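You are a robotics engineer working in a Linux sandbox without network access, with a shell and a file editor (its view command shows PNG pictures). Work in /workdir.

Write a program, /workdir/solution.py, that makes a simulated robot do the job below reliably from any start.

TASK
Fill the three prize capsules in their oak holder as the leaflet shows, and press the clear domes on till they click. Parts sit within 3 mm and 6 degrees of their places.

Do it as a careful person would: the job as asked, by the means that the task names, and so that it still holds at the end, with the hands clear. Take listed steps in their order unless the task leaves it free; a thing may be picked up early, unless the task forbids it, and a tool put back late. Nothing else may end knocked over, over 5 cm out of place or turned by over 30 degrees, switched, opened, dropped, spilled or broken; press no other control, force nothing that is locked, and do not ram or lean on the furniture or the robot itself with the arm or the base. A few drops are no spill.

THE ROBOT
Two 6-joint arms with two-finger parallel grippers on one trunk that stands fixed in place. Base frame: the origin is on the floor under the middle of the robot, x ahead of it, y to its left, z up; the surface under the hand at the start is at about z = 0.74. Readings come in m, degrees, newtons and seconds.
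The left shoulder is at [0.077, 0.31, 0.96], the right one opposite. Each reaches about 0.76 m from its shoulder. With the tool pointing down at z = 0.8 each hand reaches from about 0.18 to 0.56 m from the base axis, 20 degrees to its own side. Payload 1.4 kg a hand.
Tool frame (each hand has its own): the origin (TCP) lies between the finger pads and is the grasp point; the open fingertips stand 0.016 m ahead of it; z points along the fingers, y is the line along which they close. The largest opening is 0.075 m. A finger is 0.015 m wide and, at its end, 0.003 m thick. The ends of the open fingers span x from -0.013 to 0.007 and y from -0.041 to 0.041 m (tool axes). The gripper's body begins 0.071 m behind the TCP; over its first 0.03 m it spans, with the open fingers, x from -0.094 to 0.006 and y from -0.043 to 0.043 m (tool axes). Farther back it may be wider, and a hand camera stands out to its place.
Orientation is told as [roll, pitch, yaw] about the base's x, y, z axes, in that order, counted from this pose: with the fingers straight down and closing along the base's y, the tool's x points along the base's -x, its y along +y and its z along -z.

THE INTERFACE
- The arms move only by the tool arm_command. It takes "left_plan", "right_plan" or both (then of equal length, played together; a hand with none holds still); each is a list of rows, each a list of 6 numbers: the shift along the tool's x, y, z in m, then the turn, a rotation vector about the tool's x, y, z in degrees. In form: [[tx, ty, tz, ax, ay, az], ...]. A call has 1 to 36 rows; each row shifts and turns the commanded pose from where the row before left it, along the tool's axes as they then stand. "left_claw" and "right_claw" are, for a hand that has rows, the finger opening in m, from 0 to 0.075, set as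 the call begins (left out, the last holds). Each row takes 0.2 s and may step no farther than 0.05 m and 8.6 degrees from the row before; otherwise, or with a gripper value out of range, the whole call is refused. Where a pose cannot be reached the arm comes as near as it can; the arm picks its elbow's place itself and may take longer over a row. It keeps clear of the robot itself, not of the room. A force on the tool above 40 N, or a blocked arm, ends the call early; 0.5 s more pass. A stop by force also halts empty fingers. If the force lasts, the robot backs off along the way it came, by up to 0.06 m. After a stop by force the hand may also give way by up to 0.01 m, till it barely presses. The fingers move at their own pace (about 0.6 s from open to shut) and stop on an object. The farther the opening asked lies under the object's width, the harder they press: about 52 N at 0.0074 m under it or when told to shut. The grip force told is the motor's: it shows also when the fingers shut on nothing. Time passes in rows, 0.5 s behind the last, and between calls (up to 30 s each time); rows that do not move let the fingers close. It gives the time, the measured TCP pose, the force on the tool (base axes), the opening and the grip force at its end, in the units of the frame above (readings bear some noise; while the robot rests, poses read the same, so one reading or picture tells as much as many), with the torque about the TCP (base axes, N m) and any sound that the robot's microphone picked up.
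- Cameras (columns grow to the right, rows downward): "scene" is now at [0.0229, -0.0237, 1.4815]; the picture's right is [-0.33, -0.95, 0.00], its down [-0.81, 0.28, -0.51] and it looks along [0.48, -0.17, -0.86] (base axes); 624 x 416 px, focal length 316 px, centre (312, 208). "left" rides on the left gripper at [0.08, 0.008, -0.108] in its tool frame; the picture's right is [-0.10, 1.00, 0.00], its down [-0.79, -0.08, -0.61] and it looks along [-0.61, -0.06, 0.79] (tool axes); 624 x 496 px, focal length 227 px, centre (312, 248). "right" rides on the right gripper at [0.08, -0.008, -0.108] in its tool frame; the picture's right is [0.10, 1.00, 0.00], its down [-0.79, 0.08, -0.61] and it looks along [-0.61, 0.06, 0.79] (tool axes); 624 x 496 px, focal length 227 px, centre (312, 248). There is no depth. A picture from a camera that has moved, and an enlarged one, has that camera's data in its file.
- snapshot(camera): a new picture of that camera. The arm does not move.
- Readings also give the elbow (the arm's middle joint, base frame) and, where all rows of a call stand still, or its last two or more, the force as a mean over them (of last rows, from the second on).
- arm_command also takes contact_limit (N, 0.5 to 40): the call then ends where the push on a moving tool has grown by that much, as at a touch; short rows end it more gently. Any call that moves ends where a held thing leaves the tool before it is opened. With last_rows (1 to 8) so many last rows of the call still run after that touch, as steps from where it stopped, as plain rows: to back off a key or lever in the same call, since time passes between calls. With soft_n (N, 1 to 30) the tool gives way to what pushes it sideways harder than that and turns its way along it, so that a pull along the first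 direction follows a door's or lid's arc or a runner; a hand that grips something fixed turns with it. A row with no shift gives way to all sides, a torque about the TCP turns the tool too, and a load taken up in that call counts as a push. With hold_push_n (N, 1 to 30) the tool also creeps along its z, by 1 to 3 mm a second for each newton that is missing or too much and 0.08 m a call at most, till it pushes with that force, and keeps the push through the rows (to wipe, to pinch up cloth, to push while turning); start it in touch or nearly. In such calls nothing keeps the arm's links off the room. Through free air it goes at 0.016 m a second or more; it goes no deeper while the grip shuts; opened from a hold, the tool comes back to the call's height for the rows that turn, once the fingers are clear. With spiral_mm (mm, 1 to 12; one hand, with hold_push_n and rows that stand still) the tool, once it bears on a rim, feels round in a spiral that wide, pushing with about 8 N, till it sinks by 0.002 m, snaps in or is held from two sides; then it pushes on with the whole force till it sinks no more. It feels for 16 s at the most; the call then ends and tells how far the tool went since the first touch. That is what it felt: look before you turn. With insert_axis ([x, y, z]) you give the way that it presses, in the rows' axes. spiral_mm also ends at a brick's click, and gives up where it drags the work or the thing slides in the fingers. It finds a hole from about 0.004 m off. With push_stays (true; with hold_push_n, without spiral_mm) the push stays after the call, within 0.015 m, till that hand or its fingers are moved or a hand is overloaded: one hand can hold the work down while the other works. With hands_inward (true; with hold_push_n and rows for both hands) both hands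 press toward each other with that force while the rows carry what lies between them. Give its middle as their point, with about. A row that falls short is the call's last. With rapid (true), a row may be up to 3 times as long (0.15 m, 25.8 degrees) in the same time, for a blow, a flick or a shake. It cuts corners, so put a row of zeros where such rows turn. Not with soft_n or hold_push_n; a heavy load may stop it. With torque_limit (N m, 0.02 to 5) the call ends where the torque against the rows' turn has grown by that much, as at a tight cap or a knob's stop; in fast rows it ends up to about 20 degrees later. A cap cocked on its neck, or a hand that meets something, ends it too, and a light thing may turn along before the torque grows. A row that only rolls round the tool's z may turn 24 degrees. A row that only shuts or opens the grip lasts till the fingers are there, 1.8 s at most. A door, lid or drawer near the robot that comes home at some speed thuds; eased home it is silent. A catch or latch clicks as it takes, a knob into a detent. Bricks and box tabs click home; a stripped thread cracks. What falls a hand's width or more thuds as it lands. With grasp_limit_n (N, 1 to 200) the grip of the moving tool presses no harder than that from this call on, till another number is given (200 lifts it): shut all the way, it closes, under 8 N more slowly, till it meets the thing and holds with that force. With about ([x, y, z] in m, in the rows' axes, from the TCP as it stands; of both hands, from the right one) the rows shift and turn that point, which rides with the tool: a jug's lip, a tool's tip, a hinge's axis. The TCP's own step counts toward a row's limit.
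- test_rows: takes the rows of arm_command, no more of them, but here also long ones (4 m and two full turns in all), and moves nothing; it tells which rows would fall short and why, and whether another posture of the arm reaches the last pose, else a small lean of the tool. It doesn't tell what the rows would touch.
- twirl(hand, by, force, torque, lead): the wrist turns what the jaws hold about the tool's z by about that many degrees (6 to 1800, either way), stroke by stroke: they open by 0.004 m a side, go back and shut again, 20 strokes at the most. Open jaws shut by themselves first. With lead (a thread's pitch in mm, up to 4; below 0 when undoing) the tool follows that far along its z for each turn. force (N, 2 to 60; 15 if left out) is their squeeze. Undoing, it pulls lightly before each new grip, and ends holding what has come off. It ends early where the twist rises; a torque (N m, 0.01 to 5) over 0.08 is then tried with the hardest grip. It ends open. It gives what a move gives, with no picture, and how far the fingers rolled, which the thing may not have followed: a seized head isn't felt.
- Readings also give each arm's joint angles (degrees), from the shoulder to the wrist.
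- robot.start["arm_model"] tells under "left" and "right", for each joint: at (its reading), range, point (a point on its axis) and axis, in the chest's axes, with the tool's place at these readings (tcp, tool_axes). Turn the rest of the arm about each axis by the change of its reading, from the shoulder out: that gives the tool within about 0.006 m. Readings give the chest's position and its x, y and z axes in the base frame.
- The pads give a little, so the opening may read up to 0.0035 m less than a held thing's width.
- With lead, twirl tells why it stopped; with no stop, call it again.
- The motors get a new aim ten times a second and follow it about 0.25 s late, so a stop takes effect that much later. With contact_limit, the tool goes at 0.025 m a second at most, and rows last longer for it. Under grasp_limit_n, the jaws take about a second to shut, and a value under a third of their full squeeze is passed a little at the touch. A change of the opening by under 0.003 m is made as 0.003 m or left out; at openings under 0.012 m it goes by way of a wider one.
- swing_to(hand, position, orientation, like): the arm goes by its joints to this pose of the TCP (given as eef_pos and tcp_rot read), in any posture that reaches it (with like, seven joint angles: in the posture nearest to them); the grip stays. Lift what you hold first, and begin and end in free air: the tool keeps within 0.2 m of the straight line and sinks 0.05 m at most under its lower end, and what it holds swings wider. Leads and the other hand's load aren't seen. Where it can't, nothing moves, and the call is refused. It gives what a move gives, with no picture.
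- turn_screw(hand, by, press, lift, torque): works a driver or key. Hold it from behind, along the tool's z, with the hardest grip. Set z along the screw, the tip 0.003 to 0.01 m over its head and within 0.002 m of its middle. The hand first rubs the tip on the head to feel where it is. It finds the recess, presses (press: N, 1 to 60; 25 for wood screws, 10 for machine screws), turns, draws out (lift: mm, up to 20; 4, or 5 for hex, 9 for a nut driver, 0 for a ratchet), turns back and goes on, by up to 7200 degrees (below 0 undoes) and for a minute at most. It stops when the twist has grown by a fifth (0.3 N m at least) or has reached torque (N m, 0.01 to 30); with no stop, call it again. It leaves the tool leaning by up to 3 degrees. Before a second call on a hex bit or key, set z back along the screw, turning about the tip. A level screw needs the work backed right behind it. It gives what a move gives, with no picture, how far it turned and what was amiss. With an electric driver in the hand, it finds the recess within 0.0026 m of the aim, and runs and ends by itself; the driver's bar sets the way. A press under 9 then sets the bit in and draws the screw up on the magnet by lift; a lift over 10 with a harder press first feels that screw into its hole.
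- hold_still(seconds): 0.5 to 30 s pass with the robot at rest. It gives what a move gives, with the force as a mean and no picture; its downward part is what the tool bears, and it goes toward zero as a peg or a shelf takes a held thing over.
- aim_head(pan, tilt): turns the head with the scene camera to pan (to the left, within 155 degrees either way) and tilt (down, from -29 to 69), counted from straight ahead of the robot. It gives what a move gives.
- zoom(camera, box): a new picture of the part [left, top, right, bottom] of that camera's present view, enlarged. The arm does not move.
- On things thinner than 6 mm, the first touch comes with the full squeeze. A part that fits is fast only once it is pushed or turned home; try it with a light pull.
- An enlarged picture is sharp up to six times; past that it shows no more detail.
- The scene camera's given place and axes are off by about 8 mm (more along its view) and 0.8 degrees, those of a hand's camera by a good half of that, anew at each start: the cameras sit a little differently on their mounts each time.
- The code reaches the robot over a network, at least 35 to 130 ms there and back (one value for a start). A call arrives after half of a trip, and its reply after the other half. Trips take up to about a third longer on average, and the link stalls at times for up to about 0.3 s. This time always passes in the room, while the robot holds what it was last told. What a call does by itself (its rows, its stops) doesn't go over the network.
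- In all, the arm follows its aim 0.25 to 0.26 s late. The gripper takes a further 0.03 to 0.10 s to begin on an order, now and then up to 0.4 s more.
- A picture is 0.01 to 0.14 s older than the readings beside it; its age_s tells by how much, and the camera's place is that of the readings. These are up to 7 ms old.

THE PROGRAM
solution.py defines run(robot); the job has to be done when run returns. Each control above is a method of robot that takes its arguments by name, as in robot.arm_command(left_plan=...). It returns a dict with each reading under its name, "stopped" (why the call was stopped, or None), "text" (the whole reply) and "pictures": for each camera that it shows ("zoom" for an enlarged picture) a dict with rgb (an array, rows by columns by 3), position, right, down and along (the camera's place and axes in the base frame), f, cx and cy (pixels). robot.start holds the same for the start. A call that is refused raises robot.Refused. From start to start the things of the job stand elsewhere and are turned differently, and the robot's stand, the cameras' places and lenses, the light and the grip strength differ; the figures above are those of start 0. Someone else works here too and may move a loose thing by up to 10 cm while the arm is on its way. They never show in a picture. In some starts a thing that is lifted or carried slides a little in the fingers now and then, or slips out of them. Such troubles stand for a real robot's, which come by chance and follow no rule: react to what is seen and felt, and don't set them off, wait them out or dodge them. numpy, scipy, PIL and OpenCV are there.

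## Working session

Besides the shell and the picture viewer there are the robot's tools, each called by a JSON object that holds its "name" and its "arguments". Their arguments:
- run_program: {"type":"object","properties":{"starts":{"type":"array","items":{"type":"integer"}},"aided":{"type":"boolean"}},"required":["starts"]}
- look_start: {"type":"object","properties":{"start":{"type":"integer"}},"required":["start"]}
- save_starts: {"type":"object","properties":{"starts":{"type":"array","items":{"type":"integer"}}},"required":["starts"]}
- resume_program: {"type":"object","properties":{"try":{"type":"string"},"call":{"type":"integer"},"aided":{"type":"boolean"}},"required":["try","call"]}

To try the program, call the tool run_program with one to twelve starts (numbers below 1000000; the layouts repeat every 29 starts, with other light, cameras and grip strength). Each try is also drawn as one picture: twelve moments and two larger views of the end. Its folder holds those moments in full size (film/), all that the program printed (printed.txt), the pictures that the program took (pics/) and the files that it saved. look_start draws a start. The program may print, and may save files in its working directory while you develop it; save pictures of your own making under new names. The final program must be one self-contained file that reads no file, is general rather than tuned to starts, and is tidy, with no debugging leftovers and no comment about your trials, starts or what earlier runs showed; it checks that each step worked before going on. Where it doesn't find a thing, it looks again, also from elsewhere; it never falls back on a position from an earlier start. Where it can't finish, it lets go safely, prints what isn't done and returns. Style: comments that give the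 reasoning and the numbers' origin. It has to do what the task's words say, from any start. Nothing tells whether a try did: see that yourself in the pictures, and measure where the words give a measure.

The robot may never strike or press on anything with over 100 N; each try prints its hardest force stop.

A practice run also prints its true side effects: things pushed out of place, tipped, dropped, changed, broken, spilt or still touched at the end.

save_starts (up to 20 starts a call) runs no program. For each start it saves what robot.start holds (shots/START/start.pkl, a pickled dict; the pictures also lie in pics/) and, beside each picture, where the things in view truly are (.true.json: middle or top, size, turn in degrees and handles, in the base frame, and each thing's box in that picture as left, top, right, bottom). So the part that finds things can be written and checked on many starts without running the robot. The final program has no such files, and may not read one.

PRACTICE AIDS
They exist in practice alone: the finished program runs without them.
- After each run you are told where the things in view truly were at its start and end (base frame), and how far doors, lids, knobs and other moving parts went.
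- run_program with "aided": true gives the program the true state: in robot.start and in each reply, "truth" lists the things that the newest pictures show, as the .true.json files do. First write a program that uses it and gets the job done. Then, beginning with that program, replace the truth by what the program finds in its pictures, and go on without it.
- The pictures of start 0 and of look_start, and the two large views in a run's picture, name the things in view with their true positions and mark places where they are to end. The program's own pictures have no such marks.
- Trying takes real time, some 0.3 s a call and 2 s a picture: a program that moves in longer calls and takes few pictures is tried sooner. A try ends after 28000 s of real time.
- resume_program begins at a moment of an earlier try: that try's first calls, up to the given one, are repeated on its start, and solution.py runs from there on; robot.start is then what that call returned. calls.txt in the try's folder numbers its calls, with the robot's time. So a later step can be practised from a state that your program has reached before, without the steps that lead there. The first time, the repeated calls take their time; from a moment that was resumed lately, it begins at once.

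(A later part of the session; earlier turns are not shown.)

```bash
cd /workdir && cat src/c_vision.py
```

```text
# ---------------------------------------------------------------- pictures

def given_camera(picture):
    axes = np.c_[picture["right"], picture["down"], picture["along"]]
    return pose(picture["position"], Rotation.from_matrix(axes).as_matrix())


def enlarged(robot, name, camera, focal, centre, points):
    """A picture of that camera which just holds the points, enlarged six times at the most."""
    local = apply(inverse(camera), points)
    pixels = np.clip(centre + focal * local[:, :2] / np.maximum(local[:, 2:], 5 * MM), 0, 2 * centre)
    low, high = pixels.min(0), pixels.max(0)
    half = centre * np.clip(((high - low) / 2 / centre).max(), 1 / 6, 1)
    middle = np.clip((low + high) / 2, half, 2 * centre - half)
    box = [float(value) for value in (*(middle - half), *(middle + half))]
    return robot.zoom(camera=name, box=box)["pictures"]["zoom"]


def around(shape, where, margin):
    """Corners of a box that holds the thing with a margin."""
    low, high = shape.points.min(0) - margin, shape.points.max(0) + margin
    return apply(where, np.stack(np.meshgrid(*zip(low, high)), -1).reshape(-1, 3))


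def white_balance(picture):
    """Gains that make the table, which fills most of the picture, grey."""
    table = np.median(picture["rgb"].reshape(-1, 3), 0)
    return table.mean() / table


class View:
    """A picture with the best known pose of its camera; gains take out its colour cast."""

    def __init__(self, picture, camera, gains=(1, 1, 1)):
        self.rgb = picture["rgb"].astype(np.float32) * np.float32(gains)
        self.focal, self.centre = picture["f"], np.array([picture["cx"], picture["cy"]])
        self.size = np.array(self.rgb.shape[1::-1])
        self.camera = camera
        smooth = cv2.GaussianBlur(self.rgb, (0, 0), 0.8)
        self.tone = np.sqrt(smooth + 8)  # the root lets edges in shadow count as well
        red, green, blue = cv2.split(smooth)
        a, b = red - (green + blue) / 2, (green - blue) * 0.866
        self.hue = np.degrees(np.arctan2(b, a))  # glare adds white, which leaves the hue alone
        self.chroma = np.hypot(a, b) / (smooth.max(2) + 20)
        self.grains, self.colours = {}, {}
        self.blockers, self.faces = [], []

    def behind(self, blockers):
        """The same view, knowing that these convex pieces hide what lies behind them."""
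        view = copy.copy(self)
        view.blockers = [piece for piece in blockers if self.overlaps(piece)]
        view.faces = [ConvexHull(piece).equations for piece in view.blockers]
        return view

    def overlaps(self, piece):
        pixels = self.project(piece)
        return np.all(pixels.max(0) > 0) and np.all(pixels.min(0) < self.size)

    def hides(self, points):
        """Which points' lines of sight pass through a blocker, or within 0.8 mm of it."""
        hidden = np.zeros(len(points), bool)
        for faces in self.faces:
            at_eye = faces[:, :3] @ self.camera[:3, 3] + faces[:, 3] - 0.8 * MM
            nearing = at_eye - (points @ faces[:, :3].T + faces[:, 3] - 0.8 * MM)
            share = at_eye / np.where(nearing == 0, 1e-12, nearing)
            enters = np.where(nearing >= 0, share, 0).max(1)
            leaves = np.where(nearing < 0, share, 1).min(1)
            hidden |= np.maximum(enters, 0) < np.minimum(leaves, 1)
        return hidden

    def local(self, points):
        return (np.asarray(points) - self.camera[:3, 3]) @ self.camera[:3, :3]

    def project(self, points):
        local = self.local(points)
        return self.centre + self.focal * local[..., :2] / np.maximum(local[..., 2:], 5 * MM)

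    def rays(self, pixels):
        flat = (np.asarray(pixels, float) - self.centre) / self.focal
        return np.concatenate([flat, np.ones_like(flat[..., :1])], -1) @ self.camera[:3, :3].T

    def on_level(self, pixels, z):
        rays, eye = self.rays(pixels), self.camera[:3, 3]
        return eye + rays * (z - eye[2]) / rays[..., 2:]

    def scale(self, point):
        """Pixels per metre at that point."""
        return self.focal / self.local(point)[2]

    def shows(self, pixels, margin=2):
        return np.all((pixels > margin) & (pixels < self.size - margin), -1)

    def likeness(self, shape):
        """From 0 to 1 for each pixel: how well it has that thing's colour."""
        if shape.colour not in self.colours:
            hue, hue_range, chroma = shape.colour
            off = np.abs((self.hue - hue + 180) % 360 - 180) / hue_range
            strong = np.clip(self.chroma / chroma * 1.5 - 1, 0, 1)
            self.colours[shape.colour] = np.clip(2.5 - 2 * off, 0, 1) * strong
        return self.colours[shape.colour]

    def grain(self, width):
        """The way that edges run, as cosine and sine of twice their angle; faint ones count too."""
        width = round(width)
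        if width not in self.grains:
            grey = cv2.GaussianBlur(self.tone.mean(2), (0, 0), 0.35 * width)
            down, right = np.gradient(grey)
            field = np.dstack([right ** 2 - down ** 2, 2 * right * down])
            self.grains[width] = field / (right ** 2 + down ** 2 + (0.12 / width) ** 2)[..., None]
        return self.grains[width]

    def uncovered(self, pieces):
        """1 where none of these convex pieces covers the picture, else 0."""
        mask = np.ones(self.rgb.shape[:2], np.float32)
        for piece in pieces:
            cv2.fillConvexPoly(mask, np.int32(hull_of(self.project(piece))), 0)
        return mask


def sample(image, pixels):
    """Image values at an array (rows, columns, 2) of pixel places; a pixel's middle is at .5."""
    return cv2.remap(image, (pixels - 0.5).astype(np.float32), None, cv2.INTER_LINEAR,
                     borderMode=cv2.BORDER_REPLICATE)


def hull_order(pixels):
    return cv2.convexHull(pixels.astype(np.float32), returnPoints=False)[:, 0]


def hull_of(pixels):
    return pixels[hull_order(pixels)]


def outward(polygon):
    along = np.roll(polygon, -1, 0) - polygon
    length = np.linalg.norm(along, axis=1) + 1e-9
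    return np.c_[along[:, 1], -along[:, 0]] / length[:, None], length


def outside(polygon, pixels):
    """How far pixels lie outside a convex polygon (below 0 inside)."""
    normals = outward(polygon)[0]
    return (pixels @ normals.T - (polygon * normals).sum(1)).max(-1)


def placed(shape, where):
    return [apply(where, piece) for piece in shape.pieces]


def edges_of(view, shape, where, count):
    """Points on the edges that the thing shows: own place, normal in the picture, and the
    number of the edge (first the pieces' outlines, then the creases)."""
    pixels = [view.project(piece) for piece in placed(shape, where)]
    orders = [hull_order(p) for p in pixels]
    hulls = [p[order] for p, order in zip(pixels, orders)]
    loops = [piece[order] for piece, order in zip(shape.pieces, orders)] + list(shape.creases)
    spacing = max(outward(hull_of(np.vstack(hulls)))[1].sum() / count, 1.0)
    points, normals, numbers = [], [], []
    for i, loop in enumerate(loops):
        normal, length = outward(view.project(apply(where, loop)))
        middle = view.project(apply(where, loop.mean(0)))
        normal *= np.sign(((view.project(apply(where, loop)) - middle) * normal).sum())
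        ends = np.cumsum(length)
        run = np.arange(spacing / 2, ends[-1], max(spacing, ends[-1] / (4 * count)))
        side = np.searchsorted(ends, run)
        share = 1 - (ends[side] - run) / length[side]
        at = loop[side] + share[:, None] * (np.roll(loop, -1, 0)[side] - loop[side])
        seen = view.project(apply(where, at))
        keep = np.ones(len(at), bool)
        for j, (hull, piece) in enumerate(zip(hulls, shape.pieces)):
            covers = j != i if i < len(hulls) else piece[:, 2].max() > loop[0, 2] + MM
            if covers and not shape.clear:
                keep &= outside(hull, seen) > 0.3
        if i >= len(hulls):  # where a crease runs along the outline, it counts once
            keep &= np.min([outside(hull, seen) for hull in hulls], 0) < -1.5
        points.append(at[keep])
        normals.append(normal[side][keep])
        numbers.append(np.full(keep.sum(), i))
    return np.vstack(points), np.vstack(normals), np.concatenate(numbers)


def visible_edges(view, shape, where, count=240):
    """The same for the edges that nothing else hides, with their share of all."""
    points, normals, numbers = edges_of(view, shape, where, count)
    world = apply(where, points)
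    keep = view.shows(view.project(world)) & ~view.hides(world)
    return points[keep], normals[keep], numbers[keep], keep.sum() / max(len(keep), 1)


def slopes(image, pixels, normals, reach):
    """The image's slope along each normal: (offsets, slopes by point, offset and channel)."""
    step = 0.5 if reach < 6 else 1.0
    offsets = np.arange(-np.ceil(reach) - 2 * step, np.ceil(reach) + 2.1 * step, step)
    values = sample(image, pixels[:, None] + normals[:, None] * offsets[None, :, None])
    values = values.reshape(len(pixels), len(offsets), -1)
    return offsets[1:-1], (values[:, 2:] - values[:, :-2]) / (2 * step)


def peaks(offsets, strength, reach):
    """The nearest strong peak of each row, to a fraction of a pixel: (offset, strength)."""
    middle = strength[:, 1:-1]
    is_peak = (middle >= strength[:, :-2]) & (middle >= strength[:, 2:])
    merit = is_peak * np.sqrt(np.maximum(middle, 0)) * np.exp(-0.5 * (offsets[1:-1] / reach) ** 2)
    rows, best = np.arange(len(strength)), merit.argmax(1) + 1
    before, top, after = (strength[rows, best + k] for k in (-1, 0, 1))
    fine = np.clip((before - after) / np.minimum(2 * (before - 2 * top + after), -1e-9), -0.5, 0.5)
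    return offsets[best] + fine * (offsets[1] - offsets[0]), top * (merit.max(1) > 0)


# Where a thing was found. support is the share of its visible edges that the picture has too,
# visible the share of its edges in sight, information the inverse of the pose's covariance.
Fit = namedtuple("Fit", "where support visible information")


def fit(view, shape, guess, sigma, reach, start=None):
    """Move a thing's model till its edges lie on the picture's.

    guess and sigma are what is known beforehand; edges are sought up to reach (m) away.
    While the reach is long only the thing's own colour counts, so other edges don't lure it.
    """
    where = guess if start is None else start
    scale = view.scale(where[:3, 3])
    last = max(2.0, 0.5 * MM * scale)
    reach = max(reach * scale, last)
    reaches = np.r_[np.geomspace(reach, last, 2 + int(3 * np.log(reach / last))), last, last]
    for reach in reaches:
        points, normals, numbers, visible = visible_edges(view, shape, where)
        if len(points) < 15:
            return Fit(where, 0.0, visible, np.zeros((6, 6)))
        pixels = view.project(apply(where, points))
        if shape.colour and reach > 1.6 * last:
            offsets, slope = slopes(view.likeness(shape), pixels, normals, reach)
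            offset, strength = peaks(offsets, -slope[..., 0], reach)
            found = (strength > 0.06) & (numbers < len(shape.pieces))
        else:
            offsets, slope = slopes(view.tone, pixels, normals, reach)
            if shape.signs:  # white shows best in blue, even over the yellow of oak
                offset, strength = peaks(offsets, -1.7 * slope[..., 2] * np.take(shape.signs, numbers)[:, None], reach)
            else:
                offset, strength = peaks(offsets, np.linalg.norm(slope, axis=2), reach)
            found = strength > 0.12
        targets = pixels + normals * offset[:, None]
        for _ in range(4):
            world = apply(where, points)
            local = view.local(world)
            miss = ((targets - view.project(world)) * normals).sum(1)
            pull = np.c_[normals, -(normals * local[:, :2]).sum(1) / local[:, 2]]
            pull = (pull * view.focal / local[:, 2:]) @ view.camera[:3, :3].T
            jacobian = np.c_[pull, np.cross(world - where[:3, 3], pull)]
            # Neighbouring points err alike, so each is trusted only to half the reach.
            weight = found / (1 + (miss / (0.3 * reach)) ** 2) ** 2 / (0.5 * reach) ** 2
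            information = jacobian.T @ (jacobian * weight[:, None])
            step = np.linalg.solve(information + np.diag(sigma ** -2.0),
                                   jacobian.T @ (weight * miss) + gap(where, guess) / sigma ** 2)
            where = nudged(where, step)
    # The outline and each crease count alike: long edges may lie on a shadow's, small holes won't.
    groups = np.maximum(numbers - len(shape.pieces) + 1, 0)
    weights = 1 / np.maximum(np.bincount(groups), 30)[groups]
    return Fit(where, np.average(found & (np.abs(miss) < 0.45 * last), weights=weights), visible, information)


def search(view, shape, guess, reach, step):
    """Try the thing at every point of a level grid round the guess; gives the best (score, pose).

    The score, up to 1, is for edges that run the right way and, where the thing has a colour,
    for that colour just inside its outline and not outside.
    """
    ticks = np.arange(-reach, reach + step / 2, step)
    shifts = np.stack(np.meshgrid(ticks, ticks, [0.0]), -1).reshape(-1, 3)
    points, normals, numbers = edges_of(view, shape, guess, 48)
    pixels = view.project(apply(guess, points) + shifts[:, None])
    slack = max(1.5, step * view.scale(guess[:3, 3]))
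    depth = view.local(guess[:3, 3])[2]
    in_front = [piece for piece in view.blockers if view.local(piece)[:, 2].min() < depth]
    known = view.shows(pixels) * sample(view.uncovered(in_front), pixels)
    doubled = np.c_[normals[:, 0] ** 2 - normals[:, 1] ** 2, 2 * normals[:, 0] * normals[:, 1]]
    merit = (sample(view.grain(slack), pixels) * doubled).sum(-1)
    if shape.colour:
        inner, outer = (sample(view.likeness(shape), pixels + k * slack * normals) for k in (-1.5, 1.5))
        merit = np.where(numbers < len(shape.pieces), 0.3 * merit + 0.7 * (inner - outer), merit)
    scores = (merit * known).sum(1) / np.maximum(known.sum(1), 0.4 * len(points) + 1)
    return scores.max(), shifted(guess, shifts[scores.argmax()])


def hunt(view, shape, guesses, sigma, reach, step, keep=4):
    """Search round each guess, fit the most promising finds, and give the best fit.

    A fit may stick on a neighbouring edge, so the best is begun again from all sides, mostly
    along what the picture fixes least, till that no longer helps.
    """
    finds = sorted((search(view, shape, guess, reach, step) for guess in guesses), key=lambda f: -f[0])
    fits = [(fit(view, shape, where, sigma, 1.5 * step), where) for _, where in finds[:keep]]
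    best, guess = max(fits, key=lambda pair: pair[0].support)
    draws = np.random.default_rng(0)
    for _ in range(4):
        firmness = best.information / np.trace(best.information[:3, :3] + 1e-9) / (0.6 * step) ** 2
        root = np.linalg.cholesky(np.linalg.inv(firmness + np.diag(sigma ** -2.0)))
        starts = [nudged(best.where, root @ draw * sign) for draw in draws.normal(size=(2, 6)) for sign in (1, -1)]
        other = max((fit(view, shape, guess, sigma, 2 * step, start) for start in starts), key=lambda f: f.support)
        if other.support < best.support + 0.02:
            break
        best = other
    return best


def variants(where, rises=(0,), yaws=(0,)):
    """The pose raised by each rise (mm) and turned by each yaw (degrees)."""
    return [nudged(where, np.r_[UP * rise * MM, UP * yaw * DEG]) for rise in rises for yaw in yaws]


def loop_signs(view, shape, where):
    """How much of a loop shows at each of the places where this charm's outline allows one.

    The loop is a shiny ring of 2 mm radius: fine, strong detail just outside the outline.
    """
    scale = view.scale(where[:3, 3])
    grey = view.tone.mean(2)
    detail = np.abs(grey - cv2.medianBlur(grey, 5) if scale < 3000 else grey - cv2.GaussianBlur(grey, (0, 0), 0.6 * MM * scale))
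    reach = 2 * int(0.5 * MM * scale + 1) + 1
    free = cv2.erode(view.uncovered(placed(shape, where)), np.ones((reach, reach)))
    disc = shape.loop + np.vstack([ring(radius * MM, 0) for radius in (1, 1.5, 2, 2.5)])
    signs = []
    for turned in variants(where, yaws=np.arange(shape.folds) * 360 / shape.folds):
        points = apply(turned, disc)
        pixels = view.project(points)[None]
        known = sample(free, pixels)[0] * ~view.hides(points)
        signs.append((sample(detail, pixels)[0] * known).sum() / (known.sum() + 10))
    return np.array(signs)
```

```bash
cd /workdir && cat src/d_arm.py
```

```text
# ---------------------------------------------------------------- arms

JOINTS = [0, 1, 3, 4, 5, 6]  # the third of the seven readings belongs to no joint


class Chain:
    """An arm's kinematics as robot.start gives them; works on many poses at once."""

    def __init__(self, model, chest):
        self.zero, self.limits = np.radians(model["at"])[JOINTS], np.radians(model["range"])[JOINTS]
        self.points = np.array(model["point"])[JOINTS] + chest
        self.axes = np.array(model["axis"])[JOINTS]
        self.axes /= np.linalg.norm(self.axes, axis=1)[:, None]
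        axes = Rotation.from_matrix(np.transpose(model["tool_axes"])).as_matrix()
        self.tool = pose(np.array(model["tcp"]) + chest, axes)
        self.twists = np.zeros((6, 4, 4))
        for twist, axis, point in zip(self.twists, self.axes, self.points):
            twist[:3, :3], twist[:3, 3] = np.cross(np.eye(3), axis), np.cross(point, axis)

    def forward(self, joints):
        """Tool poses (n, 4, 4) and their Jacobians (n, 6, 6)."""
        frames = np.tile(np.eye(4), (len(joints), 1, 1))
        axes, points = np.zeros((2, len(joints), 6, 3))
        for j, twist in enumerate(self.twists):
            axes[:, j] = frames[:, :3, :3] @ self.axes[j]
            points[:, j] = frames[:, :3, :3] @ self.points[j] + frames[:, :3, 3]
            angle = (joints[:, j] - self.zero[j])[:, None, None]
            frames = frames @ (np.eye(4) + np.sin(angle) * twist + (1 - np.cos(angle)) * (twist @ twist))
        tools = frames @ self.tool
        levers = np.cross(axes, tools[:, None, :3, 3] - points)
        return tools, np.concatenate([levers, axes], 2).transpose(0, 2, 1)

    def solve(self, targets, joints=None):
        """Joint angles for the poses, elbow up, and which poses they do reach."""
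        if joints is None:
            azimuth = self.azimuth(targets)
            joints = np.tile(np.radians([0, 30, 90, 40, 90, 0]), (len(targets), 1))
            joints[:, 0], joints[:, 5] = -azimuth, wrap(heading_of(targets) - azimuth)
        for _ in range(25):
            tools, jacobians = self.forward(joints)
            turns = turn_of(targets[:, :3, :3] @ tools[:, :3, :3].transpose(0, 2, 1))
            miss = np.c_[targets[:, :3, 3] - tools[:, :3, 3], turns]
            if np.abs(miss).max() < 1e-5:
                break
            across = jacobians.transpose(0, 2, 1)
            step = np.linalg.solve(across @ jacobians + 2e-5 * np.eye(6), across @ miss[..., None])[..., 0]
            joints = joints + step / np.maximum(1, np.abs(step).max(1, keepdims=True) / 0.4)
        return joints, np.abs(miss).max(1) < 0.3 * MM

    def azimuth(self, poses):
        return np.arctan2(poses[..., 1, 3] - self.points[0, 1], poses[..., 0, 3] - self.points[0, 0])


def heading_of(tools):
    """Where the hand faces: 0 when it closes along y with its camera on the robot's side."""
    return np.arctan2(-tools[..., 0, 1], tools[..., 1, 1])


def hand_axes(heading, lean):
    """The tool's axes with the fingertips leaning forward, away from the camera's side."""
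    return turn(UP * heading) @ turn([0, -lean, 0]) @ POINTING_DOWN


class Arm:
    """One arm with its camera. All poses that go in and out are true ones, as far as known.

    errors holds what the readings miss: the base's pose (6), each joint's offset (6), each
    joint's give under the hand's weight (6) and the camera's pose on the hand (6).
    """

    # What the task leads one to expect of these errors.
    EXPECTED = np.r_[spread(12, 6, 0.5, 1.5), np.full(6, 2 * DEG), np.full(6, 2 * DEG),
                     spread(5, 5, 0.5, 0.5)]
    # N m per radian: a joint's torque over its lag behind the command, as the readings give them.
    STIFFNESS = np.array([80, 80, 80, 10, 10, 10])

    def __init__(self, robot, side):
        self.robot, self.side = robot, side
        self.chain = Chain(robot.start["arm_model"][side], np.array(robot.start["chest position"]))
        picture = robot.start["pictures"][side]
        self.lens = picture["f"], np.array([picture["cx"], picture["cy"]])
        self.mount = inverse(tool_pose(robot.start, side)) @ given_camera(picture)
        self.errors, self.sightings, self.gains = np.zeros(24), [], np.ones(3)
        self.parked, self.clicks = False, 0
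        self.note(robot.start)

    def note(self, reply):
        self.reply = reply
        self.clicks += any(line.startswith("heard") and ("snap" in line or "click" in line)
                           for line in reply.get("text", "").splitlines())
        self.reading, self.width = tool_pose(reply, self.side), reply[self.side + "_grip_width"]
        coarse = np.radians(reply[self.side + "_joint angles"])[None, JOINTS]
        self.joints = self.chain.solve(self.reading[None], coarse)[0][0]  # the pose has more digits
        return reply

    # ---- the error model

    def bent(self, joints, errors):
        """What is to be added to the joints' readings; a Jacobian's z row is the weight's lever."""
        return errors[6:12] + errors[12:18] * self.chain.forward(joints)[1][:, 2]

    def base(self, errors):
        foot = pose(self.chain.points[0])
        return nudged(foot, errors[:6]) @ inverse(foot)

    def tools_at(self, joints, errors):
        return self.base(errors) @ self.chain.forward(joints + self.bent(joints, errors))[0]

    def joints_for(self, tools):
        """The readings at which the tool truly has these poses, and which can be had."""
        true, reached = self.chain.solve(inverse(self.base(self.errors)) @ tools)
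        return true - self.bent(true - self.bent(true, self.errors), self.errors), reached

    def ease(self, tools):
        """For each pose, how far the joints stay from their stops (below 0: out of reach)."""
        joints, reached = self.joints_for(tools)
        room = np.minimum(joints - self.chain.limits[:, 0], self.chain.limits[:, 1] - joints)
        room[:, 2] -= 14 * DEG  # an arm that is all but straight can't be steered along its length
        return np.where(reached, room.min(1), -1.0)

    @property
    def tool(self):
        return self.tools_at(self.joints[None], self.errors)[0]

    @property
    def eye(self):
        """The camera's pose on the hand."""
        return nudged(self.mount, self.errors[18:])

    @property
    def camera(self):
        return self.tool @ self.eye

    def learn(self, view, found, true_place, on_hand=False):
        """Refit the errors, now that a thing of known place (on_hand: in tool axes) was seen."""
        # Backlash, which the model leaves out, is some 0.7 mm and 0.15 degrees at the holder.
        slack = spread(0.1, 0.1, 0.3, 0.3) if on_hand else spread(0.7, 0.7, 0.15, 0.15)
        doubt = np.linalg.inv(found.information + 1e-3 * np.eye(6)) + np.diag(slack ** 2)
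        weights = np.linalg.inv(np.linalg.cholesky(doubt))
        self.sightings.append((self.joints, inverse(view.camera) @ found.where, true_place, weights, on_hand))
        joints, seen, places, weights, on_hand = map(np.array, zip(*self.sightings))

        def misses(scaled):
            errors = scaled * self.EXPECTED
            tools = np.where(on_hand[:, None, None], np.eye(4), self.tools_at(joints, errors))
            poses = tools @ nudged(self.mount, errors[18:]) @ seen
            turns = turn_of(poses[:, :3, :3] @ places[:, :3, :3].transpose(0, 2, 1))
            miss = np.c_[poses[:, :3, 3] - places[:, :3, 3], turns]
            return np.r_[(weights @ miss[..., None]).ravel(), scaled]

        best = least_squares(misses, self.errors / self.EXPECTED, loss="soft_l1", f_scale=3, xtol=1e-4)
        self.errors = best.x * self.EXPECTED

    # ---- pictures

    def picture(self, points, still=False):
        """A picture, enlarged to just hold these points; that also exposes it for them."""
        for _ in range(0 if still else 5):  # a picture is older than the readings, so the arm has to rest
            before = self.reading
            self.note(self.robot.hold_still(seconds=0.5))
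            if np.all(np.abs(gap(before, self.reading)) < spread(0.5, 0.5, 0.2, 0.2)):
                break
        return enlarged(self.robot, self.side, self.camera, *self.lens, points)

    def look(self, points, blockers=(), still=False):
        return self.view(self.picture(points, still), blockers)

    def view(self, picture, blockers=()):
        hand = [apply(self.tool, piece) for piece in hand_pieces(self.width)]
        return View(picture, self.camera, self.gains).behind(hand + list(blockers))

    # ---- moves

    def send(self, poses, rest=2, claw=None, **options):
        """Command the steps between these poses (as read). The arm creeps on for 0.5 s, hence rest."""
        steps = [inverse(before) @ after for before, after in zip(poses, poses[1:])]
        rows = [[*map(float, step[:3, 3]), *map(float, np.degrees(turn_of(step[:3, :3])))] for step in steps]
        rows += [[0] * 6] * rest
        if claw is not None:
            options[self.side + "_claw"] = float(np.clip(claw, 0, 0.075))
        self.parked = False
        for first in range(0, len(rows), 36):
            reply = self.note(self.robot.arm_command(**{self.side + "_plan": rows[first:first + 36]}, **options))
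            if reply["stopped"]:
                raise Trouble("the %s arm was stopped: %s" % (self.side, reply["stopped"]))

    def open(self, width):
        self.send([], rest=4, claw=width)

    def close(self, force):
        self.send([], rest=7, claw=0, grasp_limit_n=force)  # under a limit the jaws take a second

    def route(self, start, end, pace):
        """Joint angles, a set for each row, that go gently from start to end by pace a row at most."""
        tools = self.chain.forward(np.linspace(start, end, 11))[0]
        steps = np.array([gap(before, after) for before, after in zip(tools, tools[1:])])
        rows = max(np.linalg.norm(steps[:, :3], axis=1).max() / pace, np.linalg.norm(steps[:, 3:], axis=1).max() / (7 * DEG))
        share = np.linspace(0, 1, int(1.5 * 10 * rows) + 2)[:, None]
        return start + (end - start) * share ** 2 * (3 - 2 * share)

    def reach(self, tools):
        joints, reached = self.joints_for(np.array(tools))
        if not reached.all():
            raise Trouble("the %s arm doesn't reach" % self.side)
        return joints

    def sweep(self, tool, pace=35 * MM, **options):
        """To the pose by the joints' shortest way, which keeps them all in range."""
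        self.send(list(self.chain.forward(self.route(self.joints, self.reach([tool])[0], pace))[0]), **options)

    def line(self, tool, pace=15 * MM, **options):
        """Straight to the pose, by pace a row at most."""
        way = gap(self.reading, self.chain.forward(self.reach([tool]))[0][0])
        count = int(max(np.linalg.norm(way[:3]) / pace, np.linalg.norm(way[3:]) / (5 * DEG))) + 1
        self.send([nudged(self.reading, way * k / count) for k in range(count + 1)], **options)

    def settle(self, tool, across=1 * MM, height=1.5 * MM):
        """Bring the tool to within so much of the pose; gives False if something is in its way.

        Friction leaves it short of its aim, so what is left is commanded again. Turning back in
        height takes 7 mm of command; twice as much without effect means a touch, of some 4 N.
        """
        lag = np.zeros(3)
        for k in range(20):
            before = self.tool
            miss = gap(before, tool)
            if np.hypot(*miss[:2]) < across * (1 + k / 20) and abs(miss[2]) < height * (1 + k / 20):
                break
            miss[2] *= abs(miss[2]) > height / 2
            self.line(nudged(before, 0.85 * miss), pace=4 * MM)
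            lag += 0.85 * miss[:3] - gap(before, self.tool)[:3]
            if np.linalg.norm(lag) > 15 * MM:
                self.line(shifted(self.tool, -0.7 * lag))
                return False
        return True

    def press(self, point, forces):
        """Push straight down on a point of the held thing with each force in turn, till it clicks.

        The joints are springs. A command straight down would push outward too, with half the
        force, so each joint is wound up by just the torque that the straight push asks of it.
        """
        start, wound, clicks = self.joints, np.zeros(6), self.clicks
        lever = point - self.tool[:3, 3]
        for force in forces:
            read, true = self.chain.forward(np.array([self.joints, self.joints + self.bent(self.joints[None], self.errors)[0]]))[1]
            felt = -np.r_[self.reply[self.side + "_mean force"], self.reply[self.side + "_wrist_torque"]]
            wanted = np.r_[-UP * force, np.cross(lever, -UP * force)]
            more = 0.85 * (true.T @ wanted - read.T @ felt) / self.STIFFNESS
            self.send(list(self.chain.forward(self.route(start + wound, start + wound + more, 6 * MM))[0]), rest=3)
            wound += more
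            if self.clicks > clicks:
                break
        self.send(list(self.chain.forward(self.route(start + wound, start, 15 * MM))[0]))

    # ---- calibration

    def viewpoints(self, holder, count):
        """Poses as unlike as may be, from which the whole holder shows above the fingertips."""
        draws = np.random.default_rng(0).uniform([-0.12, -0.1, 0.12, -50 * DEG, 0],
                                                 [0.05, 0.1, 0.2, 50 * DEG, 35 * DEG], (1500, 5))
        tools = np.array([pose(holder[:3, 3] + draw[:3], hand_axes(self.chain.azimuth(holder) + draw[3], draw[4]))
                          for draw in draws])
        local = np.array([apply(inverse(tool @ self.mount) @ holder, HOLDER.points) for tool in tools])
        slant = local[..., :2] / local[..., 2:]  # tangents; the picture ends at 1.37 and 1.09
        tools = tools[np.all((slant > [-1.25, -0.95]) & (slant < [1.25, -0.15]), (1, 2))]
        tools = tools[self.ease(tools) > 12 * DEG]
        joints = self.joints_for(tools)[0] * [2, 2, 1, 1, 1, 0.6]  # the inner joints move the hand most
        chosen = [np.linalg.norm(joints - joints.mean(0), axis=1).argmin()]
        while len(chosen) < count:
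            chosen.append(np.linalg.norm(joints[:, None] - joints[chosen], axis=2).min(1).argmax())
        return tools[chosen]

    def see_fingers(self):
        """Learn how the camera sits on the hand; gives whether the fingertips were made out."""
        tips = Shape("fingertips", [finger(side, self.width)[0] for side in (1, -1)])
        roots = np.array([[x, y, z] for x in (10, -60) for y in (-70, 70) for z in (-7, -30)]) * MM
        view = View(self.picture(around(tips, self.tool, 8 * MM)), self.mount).behind([roots])
        found = hunt(view, tips, variants(np.eye(4), range(-12, 13, 3)), spread(6, 6, 0.5, 0.5), 12 * MM, 1 * MM)
        if found.support > 0.75:
            self.learn(view, found, np.eye(4), on_hand=True)
        return found.support > 0.75

    def calibrate(self, room):
        fingers, views, holder = False, 0, room.holder
        things = [piece for thing in room.things for piece in placed(*thing)]
        for tool in self.viewpoints(holder, 12):
            self.sweep(tool, claw=0.075)
            fingers = fingers or self.see_fingers()
            # At first the holder may be 6 degrees and some centimetres from where it is expected.
            doubt, step = (10 * MM, 2 * MM) if views else (40 * MM, 4 * MM)
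            picture = self.picture(around(HOLDER, holder, doubt))
            guesses = variants(holder, (-5, 0, 5)) if views else variants(holder, range(-32, 33, 8), range(-6, 7, 3))
            view = self.view(picture, things if views else ())
            found = hunt(view, HOLDER, guesses, spread(30, 30, 6, 6), doubt, step, keep=10)
            if found.support > 0.75:
                if not views:
                    self.gains = white_balance(picture)
                self.learn(view, found, holder)
                views += 1
            if fingers and views >= 5:
                return
        raise Trouble("the %s hand's camera doesn't make out the holder or its fingers" % self.side)

    def park(self):
        """High up at the robot's side, out of the head camera's way and the other arm's."""
        if not self.parked:
            self.sweep(pose([0.22, 0.52 if self.side == "left" else -0.52, 1.0], POINTING_DOWN))
            self.parked = True
```

```bash
cd /workdir && cat src/e_table.py src/f_plan.py; cat dev/build.sh dev/util.py
```

```text
# ---------------------------------------------------------------- the table

Thing = namedtuple("Thing", "shape where")


def over_holder(holder, point):
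    return np.all(np.abs(apply(inverse(holder), point)[:2]) < HOLDER_HALF)


def seats(holder):
    """The poses of the three cups in their holes, from left to right."""
    return [holder @ pose([0, k * HOLE_PITCH, SEAT]) for k in (1, 0, -1)]


def resting(view, pixel, shape, holder):
    """Where a thing may stand whose middle shows at this pixel: in a hole, else on or off the holder."""
    foot = {level: upright(view.on_level(pixel, TABLE + level + shape.height / 2) - UP * shape.height / 2)
            for level in (0, SEAT, HOLDER_HEIGHT)}
    if any(apart(seat, foot[SEAT]) < 12 * MM for seat in seats(holder)):
        return foot[SEAT]
    return foot[HOLDER_HEIGHT if over_holder(holder, foot[HOLDER_HEIGHT][:3, 3]) else 0]


def showing(shape, where):
    """The model that fits a thing at that height: a cup in a hole doesn't show its foot."""
    in_hole = abs(where[2, 3] - TABLE - SEAT) < HOLE_DEPTH / 2
    return shape.seated if in_hole and shape in CUPS.values() else shape


def coloured_finds(view, shape, holder):
    """The places where a patch of this thing's colour and size has its outline too: (score, pose)."""
    mask = cv2.morphologyEx(np.uint8(view.likeness(shape) > 0.5), cv2.MORPH_CLOSE, np.ones((3, 3)))
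    _, _, stats, middles = cv2.connectedComponentsWithStats(mask)
    yaws = np.arange(0, 360 / shape.folds, 18) if shape in CHARMS.values() else (0,)
    finds = []
    for area, middle in zip(stats[1:, cv2.CC_STAT_AREA], middles[1:] + 0.5):
        place = resting(view, middle, shape, holder)
        if 0.12 < area / (np.pi * (shape.radius * view.scale(place[:3, 3])) ** 2) < 2:
            seen = view if place[2, 3] < TABLE + MM else view.behind([])
            finds.append(max((search(seen, showing(shape, place), guess, 8 * MM, 1 * MM)
                              for guess in variants(place, yaws=yaws)), key=lambda find: find[0]))
    return finds


def round_finds(view, near, far):
    """The places on the table where grey edges run like a dome's: (score, pose)."""
    block = 30 * MM  # within so much, the outline's perspective hardly changes
    blocks = [upright([x, y, TABLE]) for x in np.arange(near + block, far + block, 2 * block)
              for y in np.arange(-0.6, 0.61, 2 * block)]
    finds = [search(view, DOME, where, block, 2 * MM) for where in blocks]
    finds = [search(view, DOME, where, 3 * MM, 1 * MM) for score, where in finds if score > 0.3]
    kept = []
    for score, where in sorted(finds, key=lambda find: -find[0]):
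        grey = np.median(sample(view.chroma, view.project(apply(where, DOME.pieces[1]))[None])) < 0.2
        if grey and all(apart(where, other) > 1.5 * DOME.radius for _, other in kept):
            kept.append((score, where))
    return kept


def bare_table(view):
    """Mask of the table top: the largest smooth grey area, with the shadows that lie on it."""
    grey = cv2.GaussianBlur(view.tone.mean(2), (0, 0), 0.7)
    plain = view.chroma < 0.2
    smooth = plain & (np.hypot(*np.gradient(grey)) < 0.22)
    _, labels, stats, _ = cv2.connectedComponentsWithStats(np.uint8(smooth), connectivity=4)
    table = labels == 1 + stats[1:, cv2.CC_STAT_AREA].argmax()
    usual = cv2.blur(grey * table, (61, 61)) / (cv2.blur(np.float32(table), (61, 61)) + 1e-3)
    shadows = plain & (grey < usual)
    return cv2.morphologyEx(np.uint8(table | shadows), cv2.MORPH_CLOSE, np.ones((7, 7)))


class Room:
    """What stands on the table: the holder, the known things and a height map of all the rest."""

    CELL, CORNER, CELLS = 4 * MM, np.array([0.0, -0.8]), (225, 400)
    LEVELS = np.array([3, 8, 15, 25, 40, 60, 80, 110, 150, 200]) * MM

    def __init__(self, view, holder, things):
        self.holder, self.things = holder, things
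        known = placed(HOLDER, holder) + [piece for thing in things for piece in placed(*thing)]
        clutter = (1 - bare_table(view)) * cv2.erode(view.uncovered(known), np.ones((7, 7)))
        clutter = cv2.morphologyEx(clutter, cv2.MORPH_OPEN, np.ones((5, 5)))
        # One picture gives no heights, but nothing floats: a column can only be filled as far up
        # as it is all clutter in the picture.
        cells = self.CORNER + self.CELL * np.stack(np.indices(self.CELLS), -1)
        filled, self.distances = np.ones(self.CELLS, bool), []
        for level in self.LEVELS[:-1]:
            pixels = view.project(np.dstack([cells, np.full(self.CELLS, TABLE + level)]))
            filled &= (sample(clutter, pixels) > 0.5) & (view.shows(pixels) | bool(self.distances))
            self.distances.append(np.minimum(cv2.distanceTransform(np.uint8(~filled), cv2.DIST_L2, 5), 1e3) * self.CELL)

    def having(self, things):
        room = copy.copy(self)
        room.things = things
        return room

    def without(self, where):
        """The room less what stands right at that place."""
        return self.having([thing for thing in self.things if apart(thing.where, where) > 10 * MM])

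    def pieces(self):
        return placed(HOLDER, self.holder) + [piece for thing in self.things for piece in placed(*thing)]

    def clearance(self, points):
        """How far each point is from the nearest thing (below 0: inside one)."""
        def distance(beside, above):
            return np.hypot(np.maximum(beside, 0), np.maximum(above, 0)) + np.minimum(np.maximum(beside, above), 0)

        height = points[..., 2] - TABLE
        beyond = np.abs(apply(inverse(self.holder), points)[..., :2]) - HOLDER_HALF
        nearest = distance(distance(beyond[..., 0], beyond[..., 1]), height - HOLDER_HEIGHT)
        for shape, where in self.things:
            beside = np.linalg.norm(points[..., :2] - where[:2, 3], axis=-1) - shape.radius
            nearest = np.minimum(nearest, distance(beside, points[..., 2] - where[2, 3] - shape.height))
        cell = np.clip(np.int32((points[..., :2] - self.CORNER) / self.CELL + 0.5), 0, np.array(self.CELLS) - 1)
        for beside, top in zip(self.distances, self.LEVELS[1:]):
            nearest = np.minimum(nearest, distance(beside[cell[..., 0], cell[..., 1]], height - top))
        return nearest


class Head:
    """The head camera. The holder, level on the table, fixes its pose and so the world's frame."""

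    def __init__(self, robot):
        self.robot, self.holder = robot, None

    def aim(self, pan, tilt):
        """Turn the head and find the holder from there; gives whether it was found."""
        self.robot.aim_head(pan=pan, tilt=tilt)
        self.robot.hold_still(seconds=0.5)
        wide = self.robot.snapshot(camera="scene")["pictures"]["scene"]
        self.camera, self.lens = given_camera(wide), (wide["f"], np.array([wide["cx"], wide["cy"]]))
        view = View(wide, self.camera)
        guesses = [guess for y in (-0.15, 0.15)
                   for guess in variants(upright([0.46, y, TABLE]), yaws=range(-40, 41, 4))]
        rough = max((search(view, HOLDER, guess, 0.15, 5 * MM) for guess in guesses), key=lambda f: f[0])[1]
        picture = self.picture(around(HOLDER, rough, 50 * MM))
        self.gains = white_balance(picture)
        found = hunt(View(picture, self.camera), HOLDER, variants(rough, (-16, -8, 0, 8, 16), (-2, 0, 2)),
                     spread(20, 12, 0.8, 3), 12 * MM, 2 * MM)
        if found.support < 0.6:
            return False
        if self.holder is None:
            self.holder = upright([*found.where[:2, 3], TABLE], yaw_of(found.where))
        self.camera = self.holder @ inverse(found.where) @ self.camera
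        return True

    def picture(self, points):
        return enlarged(self.robot, "scene", self.camera, *self.lens, points)

    def look(self, points):
        return View(self.picture(points), self.camera, self.gains)

    def panorama(self, near, far):
        """The table from x = near to far, put together from two enlarged pictures."""
        ends = apply(inverse(self.camera), [[near, 0, TABLE], [far, 0, TABLE]])
        top, bottom = np.sort(ends[:, 1] / ends[:, 2])  # as tangents, like the width
        width = 1.49 * (bottom - top)  # a picture is half again as wide as it is high
        halves = [[[start, top, 1], [start + width, bottom, 1]] for start in (0.01 - width, -0.01)]
        pictures = [self.picture(apply(self.camera, corners)) for corners in halves]
        return View(stitched(pictures), self.camera, white_balance(pictures[0]))

    def survey(self, near, far, known, sought, doubted):
        """The room, with the known things, the sought ones that show, and the domes on the table.

        doubted are things that a closer look has shown not to be there.
        """
        view = self.panorama(near, far)
        ground = np.float32(np.maximum(bare_table(view), 1 - view.uncovered(placed(HOLDER, self.holder))))
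        things = list(known)

        def credit(shape, score, where):
            """The leaflets show the same things; the real ones have the table all round them."""
            surround = view.project(apply(where, ring(shape.radius + 12 * MM, shape.height / 2)))
            share = sample(ground, surround[None]).mean()
            taken = things + [thing for thing in doubted if thing.shape is shape]
            free = all(apart(where, other) > max(shape.radius, taker.radius) for taker, other in taken)
            return score * min(1, share / 0.8) * free

        for shape in sought:
            hidden = view.behind(placed(HOLDER, self.holder))
            finds = [(credit(shape, *find), find[1]) for find in coloured_finds(hidden, shape, self.holder)]
            score, where = max(finds, key=lambda find: find[0], default=(0, None))
            if score > 0.3:
                things.append(Thing(shape, where))
        hidden = view.behind(placed(HOLDER, self.holder) + [p for thing in things for p in placed(*thing)])
        for score, where in round_finds(hidden, near, far):
            # A collar 76 mm up shows where a dome's middle would.
            foot = view.on_level(view.project(where[:3, 3] + UP * 12 * MM), TABLE + 76 * MM) - UP * 76 * MM
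            tube_score, tube = search(hidden, TUBE, upright(foot), 8 * MM, 1 * MM)
            if tube_score > max(0.6, score - 0.1):
                things.append(Thing(TUBE, tube))
            elif credit(DOME, score, where) > 0.5 and sum(thing.shape is DOME for thing in things) < 3:
                things.append(Thing(DOME, where))
        return Room(view, self.holder, things)


def stitched(pictures):
    """Pictures of one camera, from left to right, as one; each is exposed like its neighbour."""
    first = pictures[0]
    focal, (rows, columns) = first["f"], first["rgb"].shape[:2]
    whole = np.zeros((rows, int(first["cx"] - pictures[-1]["cx"] * focal / pictures[-1]["f"]) + columns - 1, 3), np.float32)
    for picture in pictures:
        scale = focal / picture["f"]
        shift = np.array([first["cx"], first["cy"]]) - scale * np.array([picture["cx"], picture["cy"]]) + (scale - 1) / 2
        tile = cv2.warpAffine(np.float32(picture["rgb"]), np.c_[scale * np.eye(2), shift], whole.shape[1::-1],
                              flags=cv2.INTER_CUBIC, borderMode=cv2.BORDER_REPLICATE)
        left = max(int(shift[0]) + 2, 0) * (picture is not first)
        if left:
            tile *= np.median(whole[:, left:left + 4], (0, 1)) / np.median(tile[:, left:left + 4], (0, 1))
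        whole[:, left:] = tile[:, left:]
    return dict(first, rgb=np.maximum(whole, 0))


# ---------------------------------------------------------------- grasps

# tip: height of the fingertips over the part's foot; touch: of the middle of the gripped wall.
# A cup is gripped by its band, with the tips 4 mm above the holder when it is in its hole.
# The forces hold these parts of a few grams firmly and squash them by about a millimetre.
Grip = namedtuple("Grip", "tip touch spare force")
GRIPS = {DOME: Grip(3 * MM, 8 * MM, 14 * MM, 25),
         **{cup: Grip(13 * MM, 18 * MM, 14 * MM, 25) for cup in CUPS.values()},
         **{charm: Grip(3 * MM, 7 * MM, 14 * MM, 14) for charm in CHARMS.values()}}
LEANS = np.arange(8, 45, 4) * DEG  # a lean lengthens the reach; past 45 the camera meets the table
HOVER = 35 * MM  # this far above its grasp, the hand clears the part and sees it well


def grasp(shape, lean):
    """The tool's pose in the axes of a part that it grips at heading 0.

    The fingers are wedges of 42 degrees; the part's axis goes through the wedge's middle.
    """
    axes, grip = hand_axes(0, lean), GRIPS[shape]
    near, far = np.array([[6, 0, 16.5], [-5, 0, 16.5]]) * MM @ axes.T  # the tip's two corners
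    z = grip.tip - min(near[2], far[2])
    front = far[0] + (grip.touch - z - far[2]) * np.tan(42 * DEG - lean)
    back = near[0] - (grip.touch - z - near[2]) * np.tan(lean)
    return pose([-(front + back) / 2, 0, z], axes)


def width_across(shape, headings):
    """How wide the part is between fingers at these headings (in its own axes)."""
    return np.ptp(shape.points[:, :2] @ np.array([-np.sin(headings), np.cos(headings)]), axis=0)


def hand_points(opening):
    """Points all over the hand, in tool axes, and how much room each needs besides."""
    fingers = [(1 - share) * piece[:4] + share * piece[4:] for side in (1, -1)
               for piece in finger(side, opening)[:3] for share in (0, 0.5)]
    fingers = np.vstack(fingers + [(cut[:2] + cut[2:]) / 2 for cut in fingers])
    body = np.array([[x, y, z] for x in (-94, -45, 6) for y in (-45, 0, 45) for z in (-65, -100)]) * MM
    camera = np.array([[45, 0, -113], [85, 8, -113], [85, -8, -113]]) * MM
    return np.vstack([fingers, body, camera]), np.repeat([0, 6 * MM, 28 * MM], [len(fingers), len(body), len(camera)])


def hand_clearance(room, tools, opening, load=np.zeros((0, 3))):
    """For each pose, how near the hand and its load (points in tool axes) come to anything."""
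    points, needs = hand_points(opening)
    points = np.vstack([points, load]) @ tools[:, :3, :3].transpose(0, 2, 1) + tools[:, None, :3, 3]
    return (room.clearance(points) - np.r_[needs, np.zeros(len(load))]).min(1)


def awkwardness(arm, room, shape, where, headings, opening):
    """A cost for each lean (rows) and heading (columns) of the hand with the part at this place.

    A cost of 1 is what 12 degrees to a joint's stop, or 3 mm to the next thing, is worth.
    """
    tools = np.array([upright(where[:3, 3], heading) @ grasp(shape, lean) for lean in LEANS for heading in headings])
    ease = arm.ease(np.vstack([tools, tools + pose(UP * 0.06) - np.eye(4)])).reshape(2, -1).min(0)
    clearance = hand_clearance(room.without(where), tools, opening) / MM
    cost = (12 * DEG / ease) ** 2 + 9 / np.maximum(clearance, 0.7) ** 2 + 10 * np.maximum(0.7 - clearance, 0)
    cost = np.where(ease > 2 * DEG, cost, np.inf).reshape(len(LEANS), len(headings))
    # The arm is calibrated round a lean of 20 degrees and a straight wrist.
    twist = wrap(headings - arm.chain.azimuth(where))
    return cost + ((LEANS[:, None] - 20 * DEG) / (16 * DEG)) ** 2 + (twist / (80 * DEG)) ** 2


# One way to take a part and put it down: hold is the tool's pose in the part's axes, goal the
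# part's pose where it is put.
Plan = namedtuple("Plan", "cost arm hold opening goal")


def plan_with(arm, room, thing, goal):
    """The least awkward way for this arm to take the thing to the goal; the lean stays the same."""
    shape, where = thing
    fan = np.arange(-110, 111, 10) * DEG
    taking, putting = arm.chain.azimuth(where) + fan, arm.chain.azimuth(goal) + fan
    extra = 0
    if shape in CHARMS.values():
        # Flat pads turn a charm till it lies with its narrow way between them.
        ways = np.arange(0, 360, 2) * DEG
        widths = width_across(shape, ways)
        steady = ways[(widths <= np.roll(widths, 1)) & (widths < np.roll(widths, -1))]
        taking = yaw_of(where) + steady
        # What is left of the turn has to be made up by turning the cup.
        extra = np.abs(wrap(putting - steady[:, None] - yaw_of(goal))) / (40 * DEG)
        extra = extra + (width_across(shape, steady)[:, None] - widths.min()) / (3 * MM)
    widths = width_across(shape, taking - yaw_of(where))
    opening = widths.max() + GRIPS[shape].spare
    costs = (awkwardness(arm, room, shape, where, taking, opening)[:, :, None] + extra
             + awkwardness(arm, room, shape, goal, putting, opening - 4 * MM)[:, None, :])
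    lean, take, put = np.unravel_index(costs.argmin(), costs.shape)
    heading = taking[take] - yaw_of(where)
    return Plan(costs.min(), arm, upright([0, 0, 0], heading) @ grasp(shape, LEANS[lean]),
                widths[take] + GRIPS[shape].spare, upright(goal[:3, 3], putting[put] - heading))


def best_plan(arms, room, thing, goal):
    return min((plan_with(arm, room, thing, goal) for arm in arms), key=lambda plan: plan.cost)


def free_spot(arms, room, reacher=None):
    """A place on the table with room all round, which both arms (or the given one) reach well."""
    spots = np.array([[x, y, TABLE] for x in np.arange(0.26, 0.46, 0.01) for y in np.arange(-0.4, 0.41, 0.01)])
    bases = np.array([arm.chain.points[0, :2] for arm in ([reacher] if reacher else arms)])
    stretch = np.abs(np.linalg.norm(spots[:, None, :2] - bases, axis=2) - 0.42).max(1)
    return upright(spots[(np.minimum(room.clearance(spots), 0.07) - 0.3 * stretch).argmax()], yaw_of(room.holder))


def travel(arm, room, tool, opening, load=np.zeros((0, 3))):
    """Up as far as need be, across, and down to the pose.

    On the move the arm is up to a centimetre off its path; twice that is kept clear.
    """
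    here = arm.tool
    for level in np.arange(min(here[2, 3], tool[2, 3]), TABLE + 0.25, 0.01):
        ends = [shifted(end, UP * max(level - end[2, 3], 0)) for end in (here, tool)]
        way = arm.tools_at(np.linspace(*arm.joints_for(np.array(ends))[0], 25), arm.errors)
        needed = np.minimum(np.minimum(*(np.linalg.norm(way[:, :2, 3] - end[:2, 3], axis=1) for end in ends)) / 3, 20 * MM)
        if np.all(hand_clearance(room, way, opening, load) > needed) and way[:, 2, 3].min() > level - 15 * MM:
            break
    if ends[0][2, 3] > here[2, 3] + 2 * MM:
        arm.line(ends[0], rest=0)
    arm.sweep(ends[1], **({"pace": 25 * MM} if len(load) else {"claw": opening}))
    if ends[1][2, 3] > tool[2, 3] + 2 * MM:
        arm.line(tool)


#!/bin/bash
# usage: dev/build.sh [extra files]
cd /workdir; cat src/[a-z]_*.py "$@" > solution.py; python3 -c "import ast;ast.parse(open('solution.py').read())"
import sys,glob,pickle,json,time
from PIL import Image
for _f in sorted(glob.glob('/workdir/src/[a-z]_*.py')): exec(compile(open(_f).read(),_f,'exec'))
np.set_printoptions(linewidth=200,suppress=True,precision=2)
def overlay(view,items,k=1,crop=None):
    im=cv2.resize(np.clip(255*(view.rgb/255)**.75,0,255).astype(np.uint8),None,fx=k,fy=k,interpolation=cv2.INTER_CUBIC)
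    for it in items:
        shape,where=it[:2]; pts=visible_edges(view.behind(it[2]) if len(it)>2 and len(it[2]) else view,shape,where,count=70)[0]
        P=apply(where,pts)
        if hasattr(shape,'loop'): P=np.vstack([P,apply(where,shape.loop+ring(2*MM,0,0,8))])
        for u in view.project(P): cv2.circle(im,(int((u[0]*k-.5)*16),int((u[1]*k-.5)*16)),14,(0,255,255) if len(it)<4 else it[3],-1,cv2.LINE_AA,4)
    if crop is not None:
        c=view.project(crop[0])*k; im=cv2.getRectSubPix(im,(crop[1],crop[1]),(float(c[0]),float(c[1])))
    return im
def sheet(ims,cols,name='/workdir/tmp/m.png',labels=None):
    h=max(i.shape[0] for i in ims);w=max(i.shape[1] for i in ims); W=np.zeros((h*((len(ims)+cols-1)//cols),w*cols,3),np.uint8)
    for i,m in enumerate(ims):
        m=m.copy()
        if labels: cv2.putText(m,str(labels[i]),(3,13),0,.45,(255,255,0),1,cv2.LINE_AA)
        W[h*(i//cols):h*(i//cols)+m.shape[0],w*(i%cols):w*(i%cols)+m.shape[1]]=m
    Image.fromarray(W).save(name)
def grey_gains(rgb):
    m=np.median(rgb.reshape(-1,3),0); return m.mean()/m
from scipy.spatial import cKDTree
U=np.array([MM]*3+[DEG]*3)
def refine(build,x,sx,obs,rounds=5,reach=2.5,verbose=True):
    """obs: list of [view,pose,blockers,prior pose,sigma]; joint shape fit, poses marginalised"""
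    x=np.array(x,float);x0=x.copy();sx=np.array(sx,float)
    for it in range(rounds):
        sh=build(x); Hs=np.diag(sx**-2.);g=(x0-x)/sx**2; sup=[];rms=[]
        alts=[build(x+.05*np.eye(len(x))[i]*np.minimum(sx,1)) for i in range(len(x))]
        for o in obs:
            v,w,bl,pr,sg=o; v=v.behind(bl); f=fit(v,sh,pr,sg,.0008,start=w); o[1]=w=f.where; sup.append(f.support)
            pts,n,_,_=visible_edges(v,sh,w); W=apply(w,pts); u=v.project(W); rc=max(reach,.0005*v.scale(w[:3,3]))
            off,sl=slopes(v.tone,u,n,rc); m,stv=peaks(off,np.linalg.norm(sl,axis=2),rc)
            wt=(stv>.12)/(1+(m/(.3*rc))**2)**2/(.5*rc)**2; rms.append(np.sqrt((wt*m*m).sum()/wt.sum()))
            Jp=np.array([((v.project(apply(nudged(w,1e-5*e),pts))-u)*n).sum(1)/1e-5 for e in np.eye(6)]).T
            def dist(s2):
                p2,n2,_=edges_of(v,s2,w,900); u2=v.project(apply(w,p2)); d,i=cKDTree(np.c_[u2,3*n2]).query(np.c_[u,3*n]); return np.clip(((u2[i]-u)*n2[i]).sum(1),-1.5,1.5)*(d<2)
            d0=dist(sh); Jx=np.array([(dist(a)-d0)/(.05*min(sx[i],1)) for i,a in enumerate(alts)]).T
            A=Jp.T@(Jp*wt[:,None])+np.diag(sg**-2.); B=Jp.T@(Jx*wt[:,None]); b=Jp.T@(wt*m)+gap(w,pr)/sg**2
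            Hs+=Jx.T@(Jx*wt[:,None])-B.T@np.linalg.solve(A,B); g+=Jx.T@(wt*m)-B.T@np.linalg.solve(A,b)
        x=x+np.linalg.solve(Hs,g)
        if verbose: print(it,x,'sup',np.mean(sup).round(3),'rms',np.mean(rms).round(3))
    print('sd',np.sqrt(np.diag(np.linalg.inv(Hs))), 'sups',np.round(sup,2))
    return x

def plot(series,title='',w=300,h=220):
    im=np.full((h,w,3),255,np.uint8); X=np.concatenate([s[0] for s in series]);Y=np.concatenate([s[1] for s in series])
    x0,x1,y0,y1=X.min(),X.max()+1e-9,Y.min(),Y.max()+1e-9
    cols=[(0,0,200),(200,0,0),(0,140,0),(0,0,0),(200,120,0)]
    for s,c in zip(series,cols):
        P=np.c_[10+(np.array(s[0])-x0)/(x1-x0)*(w-20),h-20-(np.array(s[1])-y0)/(y1-y0)*(h-45)]
        if len(s)<3: cv2.polylines(im,[np.int32(P*16)],False,c,1,cv2.LINE_AA,4)
        for p in P: cv2.circle(im,(int(p[0]),int(p[1])),2,c,-1)
    cv2.putText(im,f'{title}',(3,12),0,.4,(0,0,0),1,cv2.LINE_AA); cv2.putText(im,f'x {x0:.2f}..{x1:.2f} y {y0:.2f}..{y1:.2f}',(3,h-4),0,.4,(0,0,0),1,cv2.LINE_AA)
    return im
```

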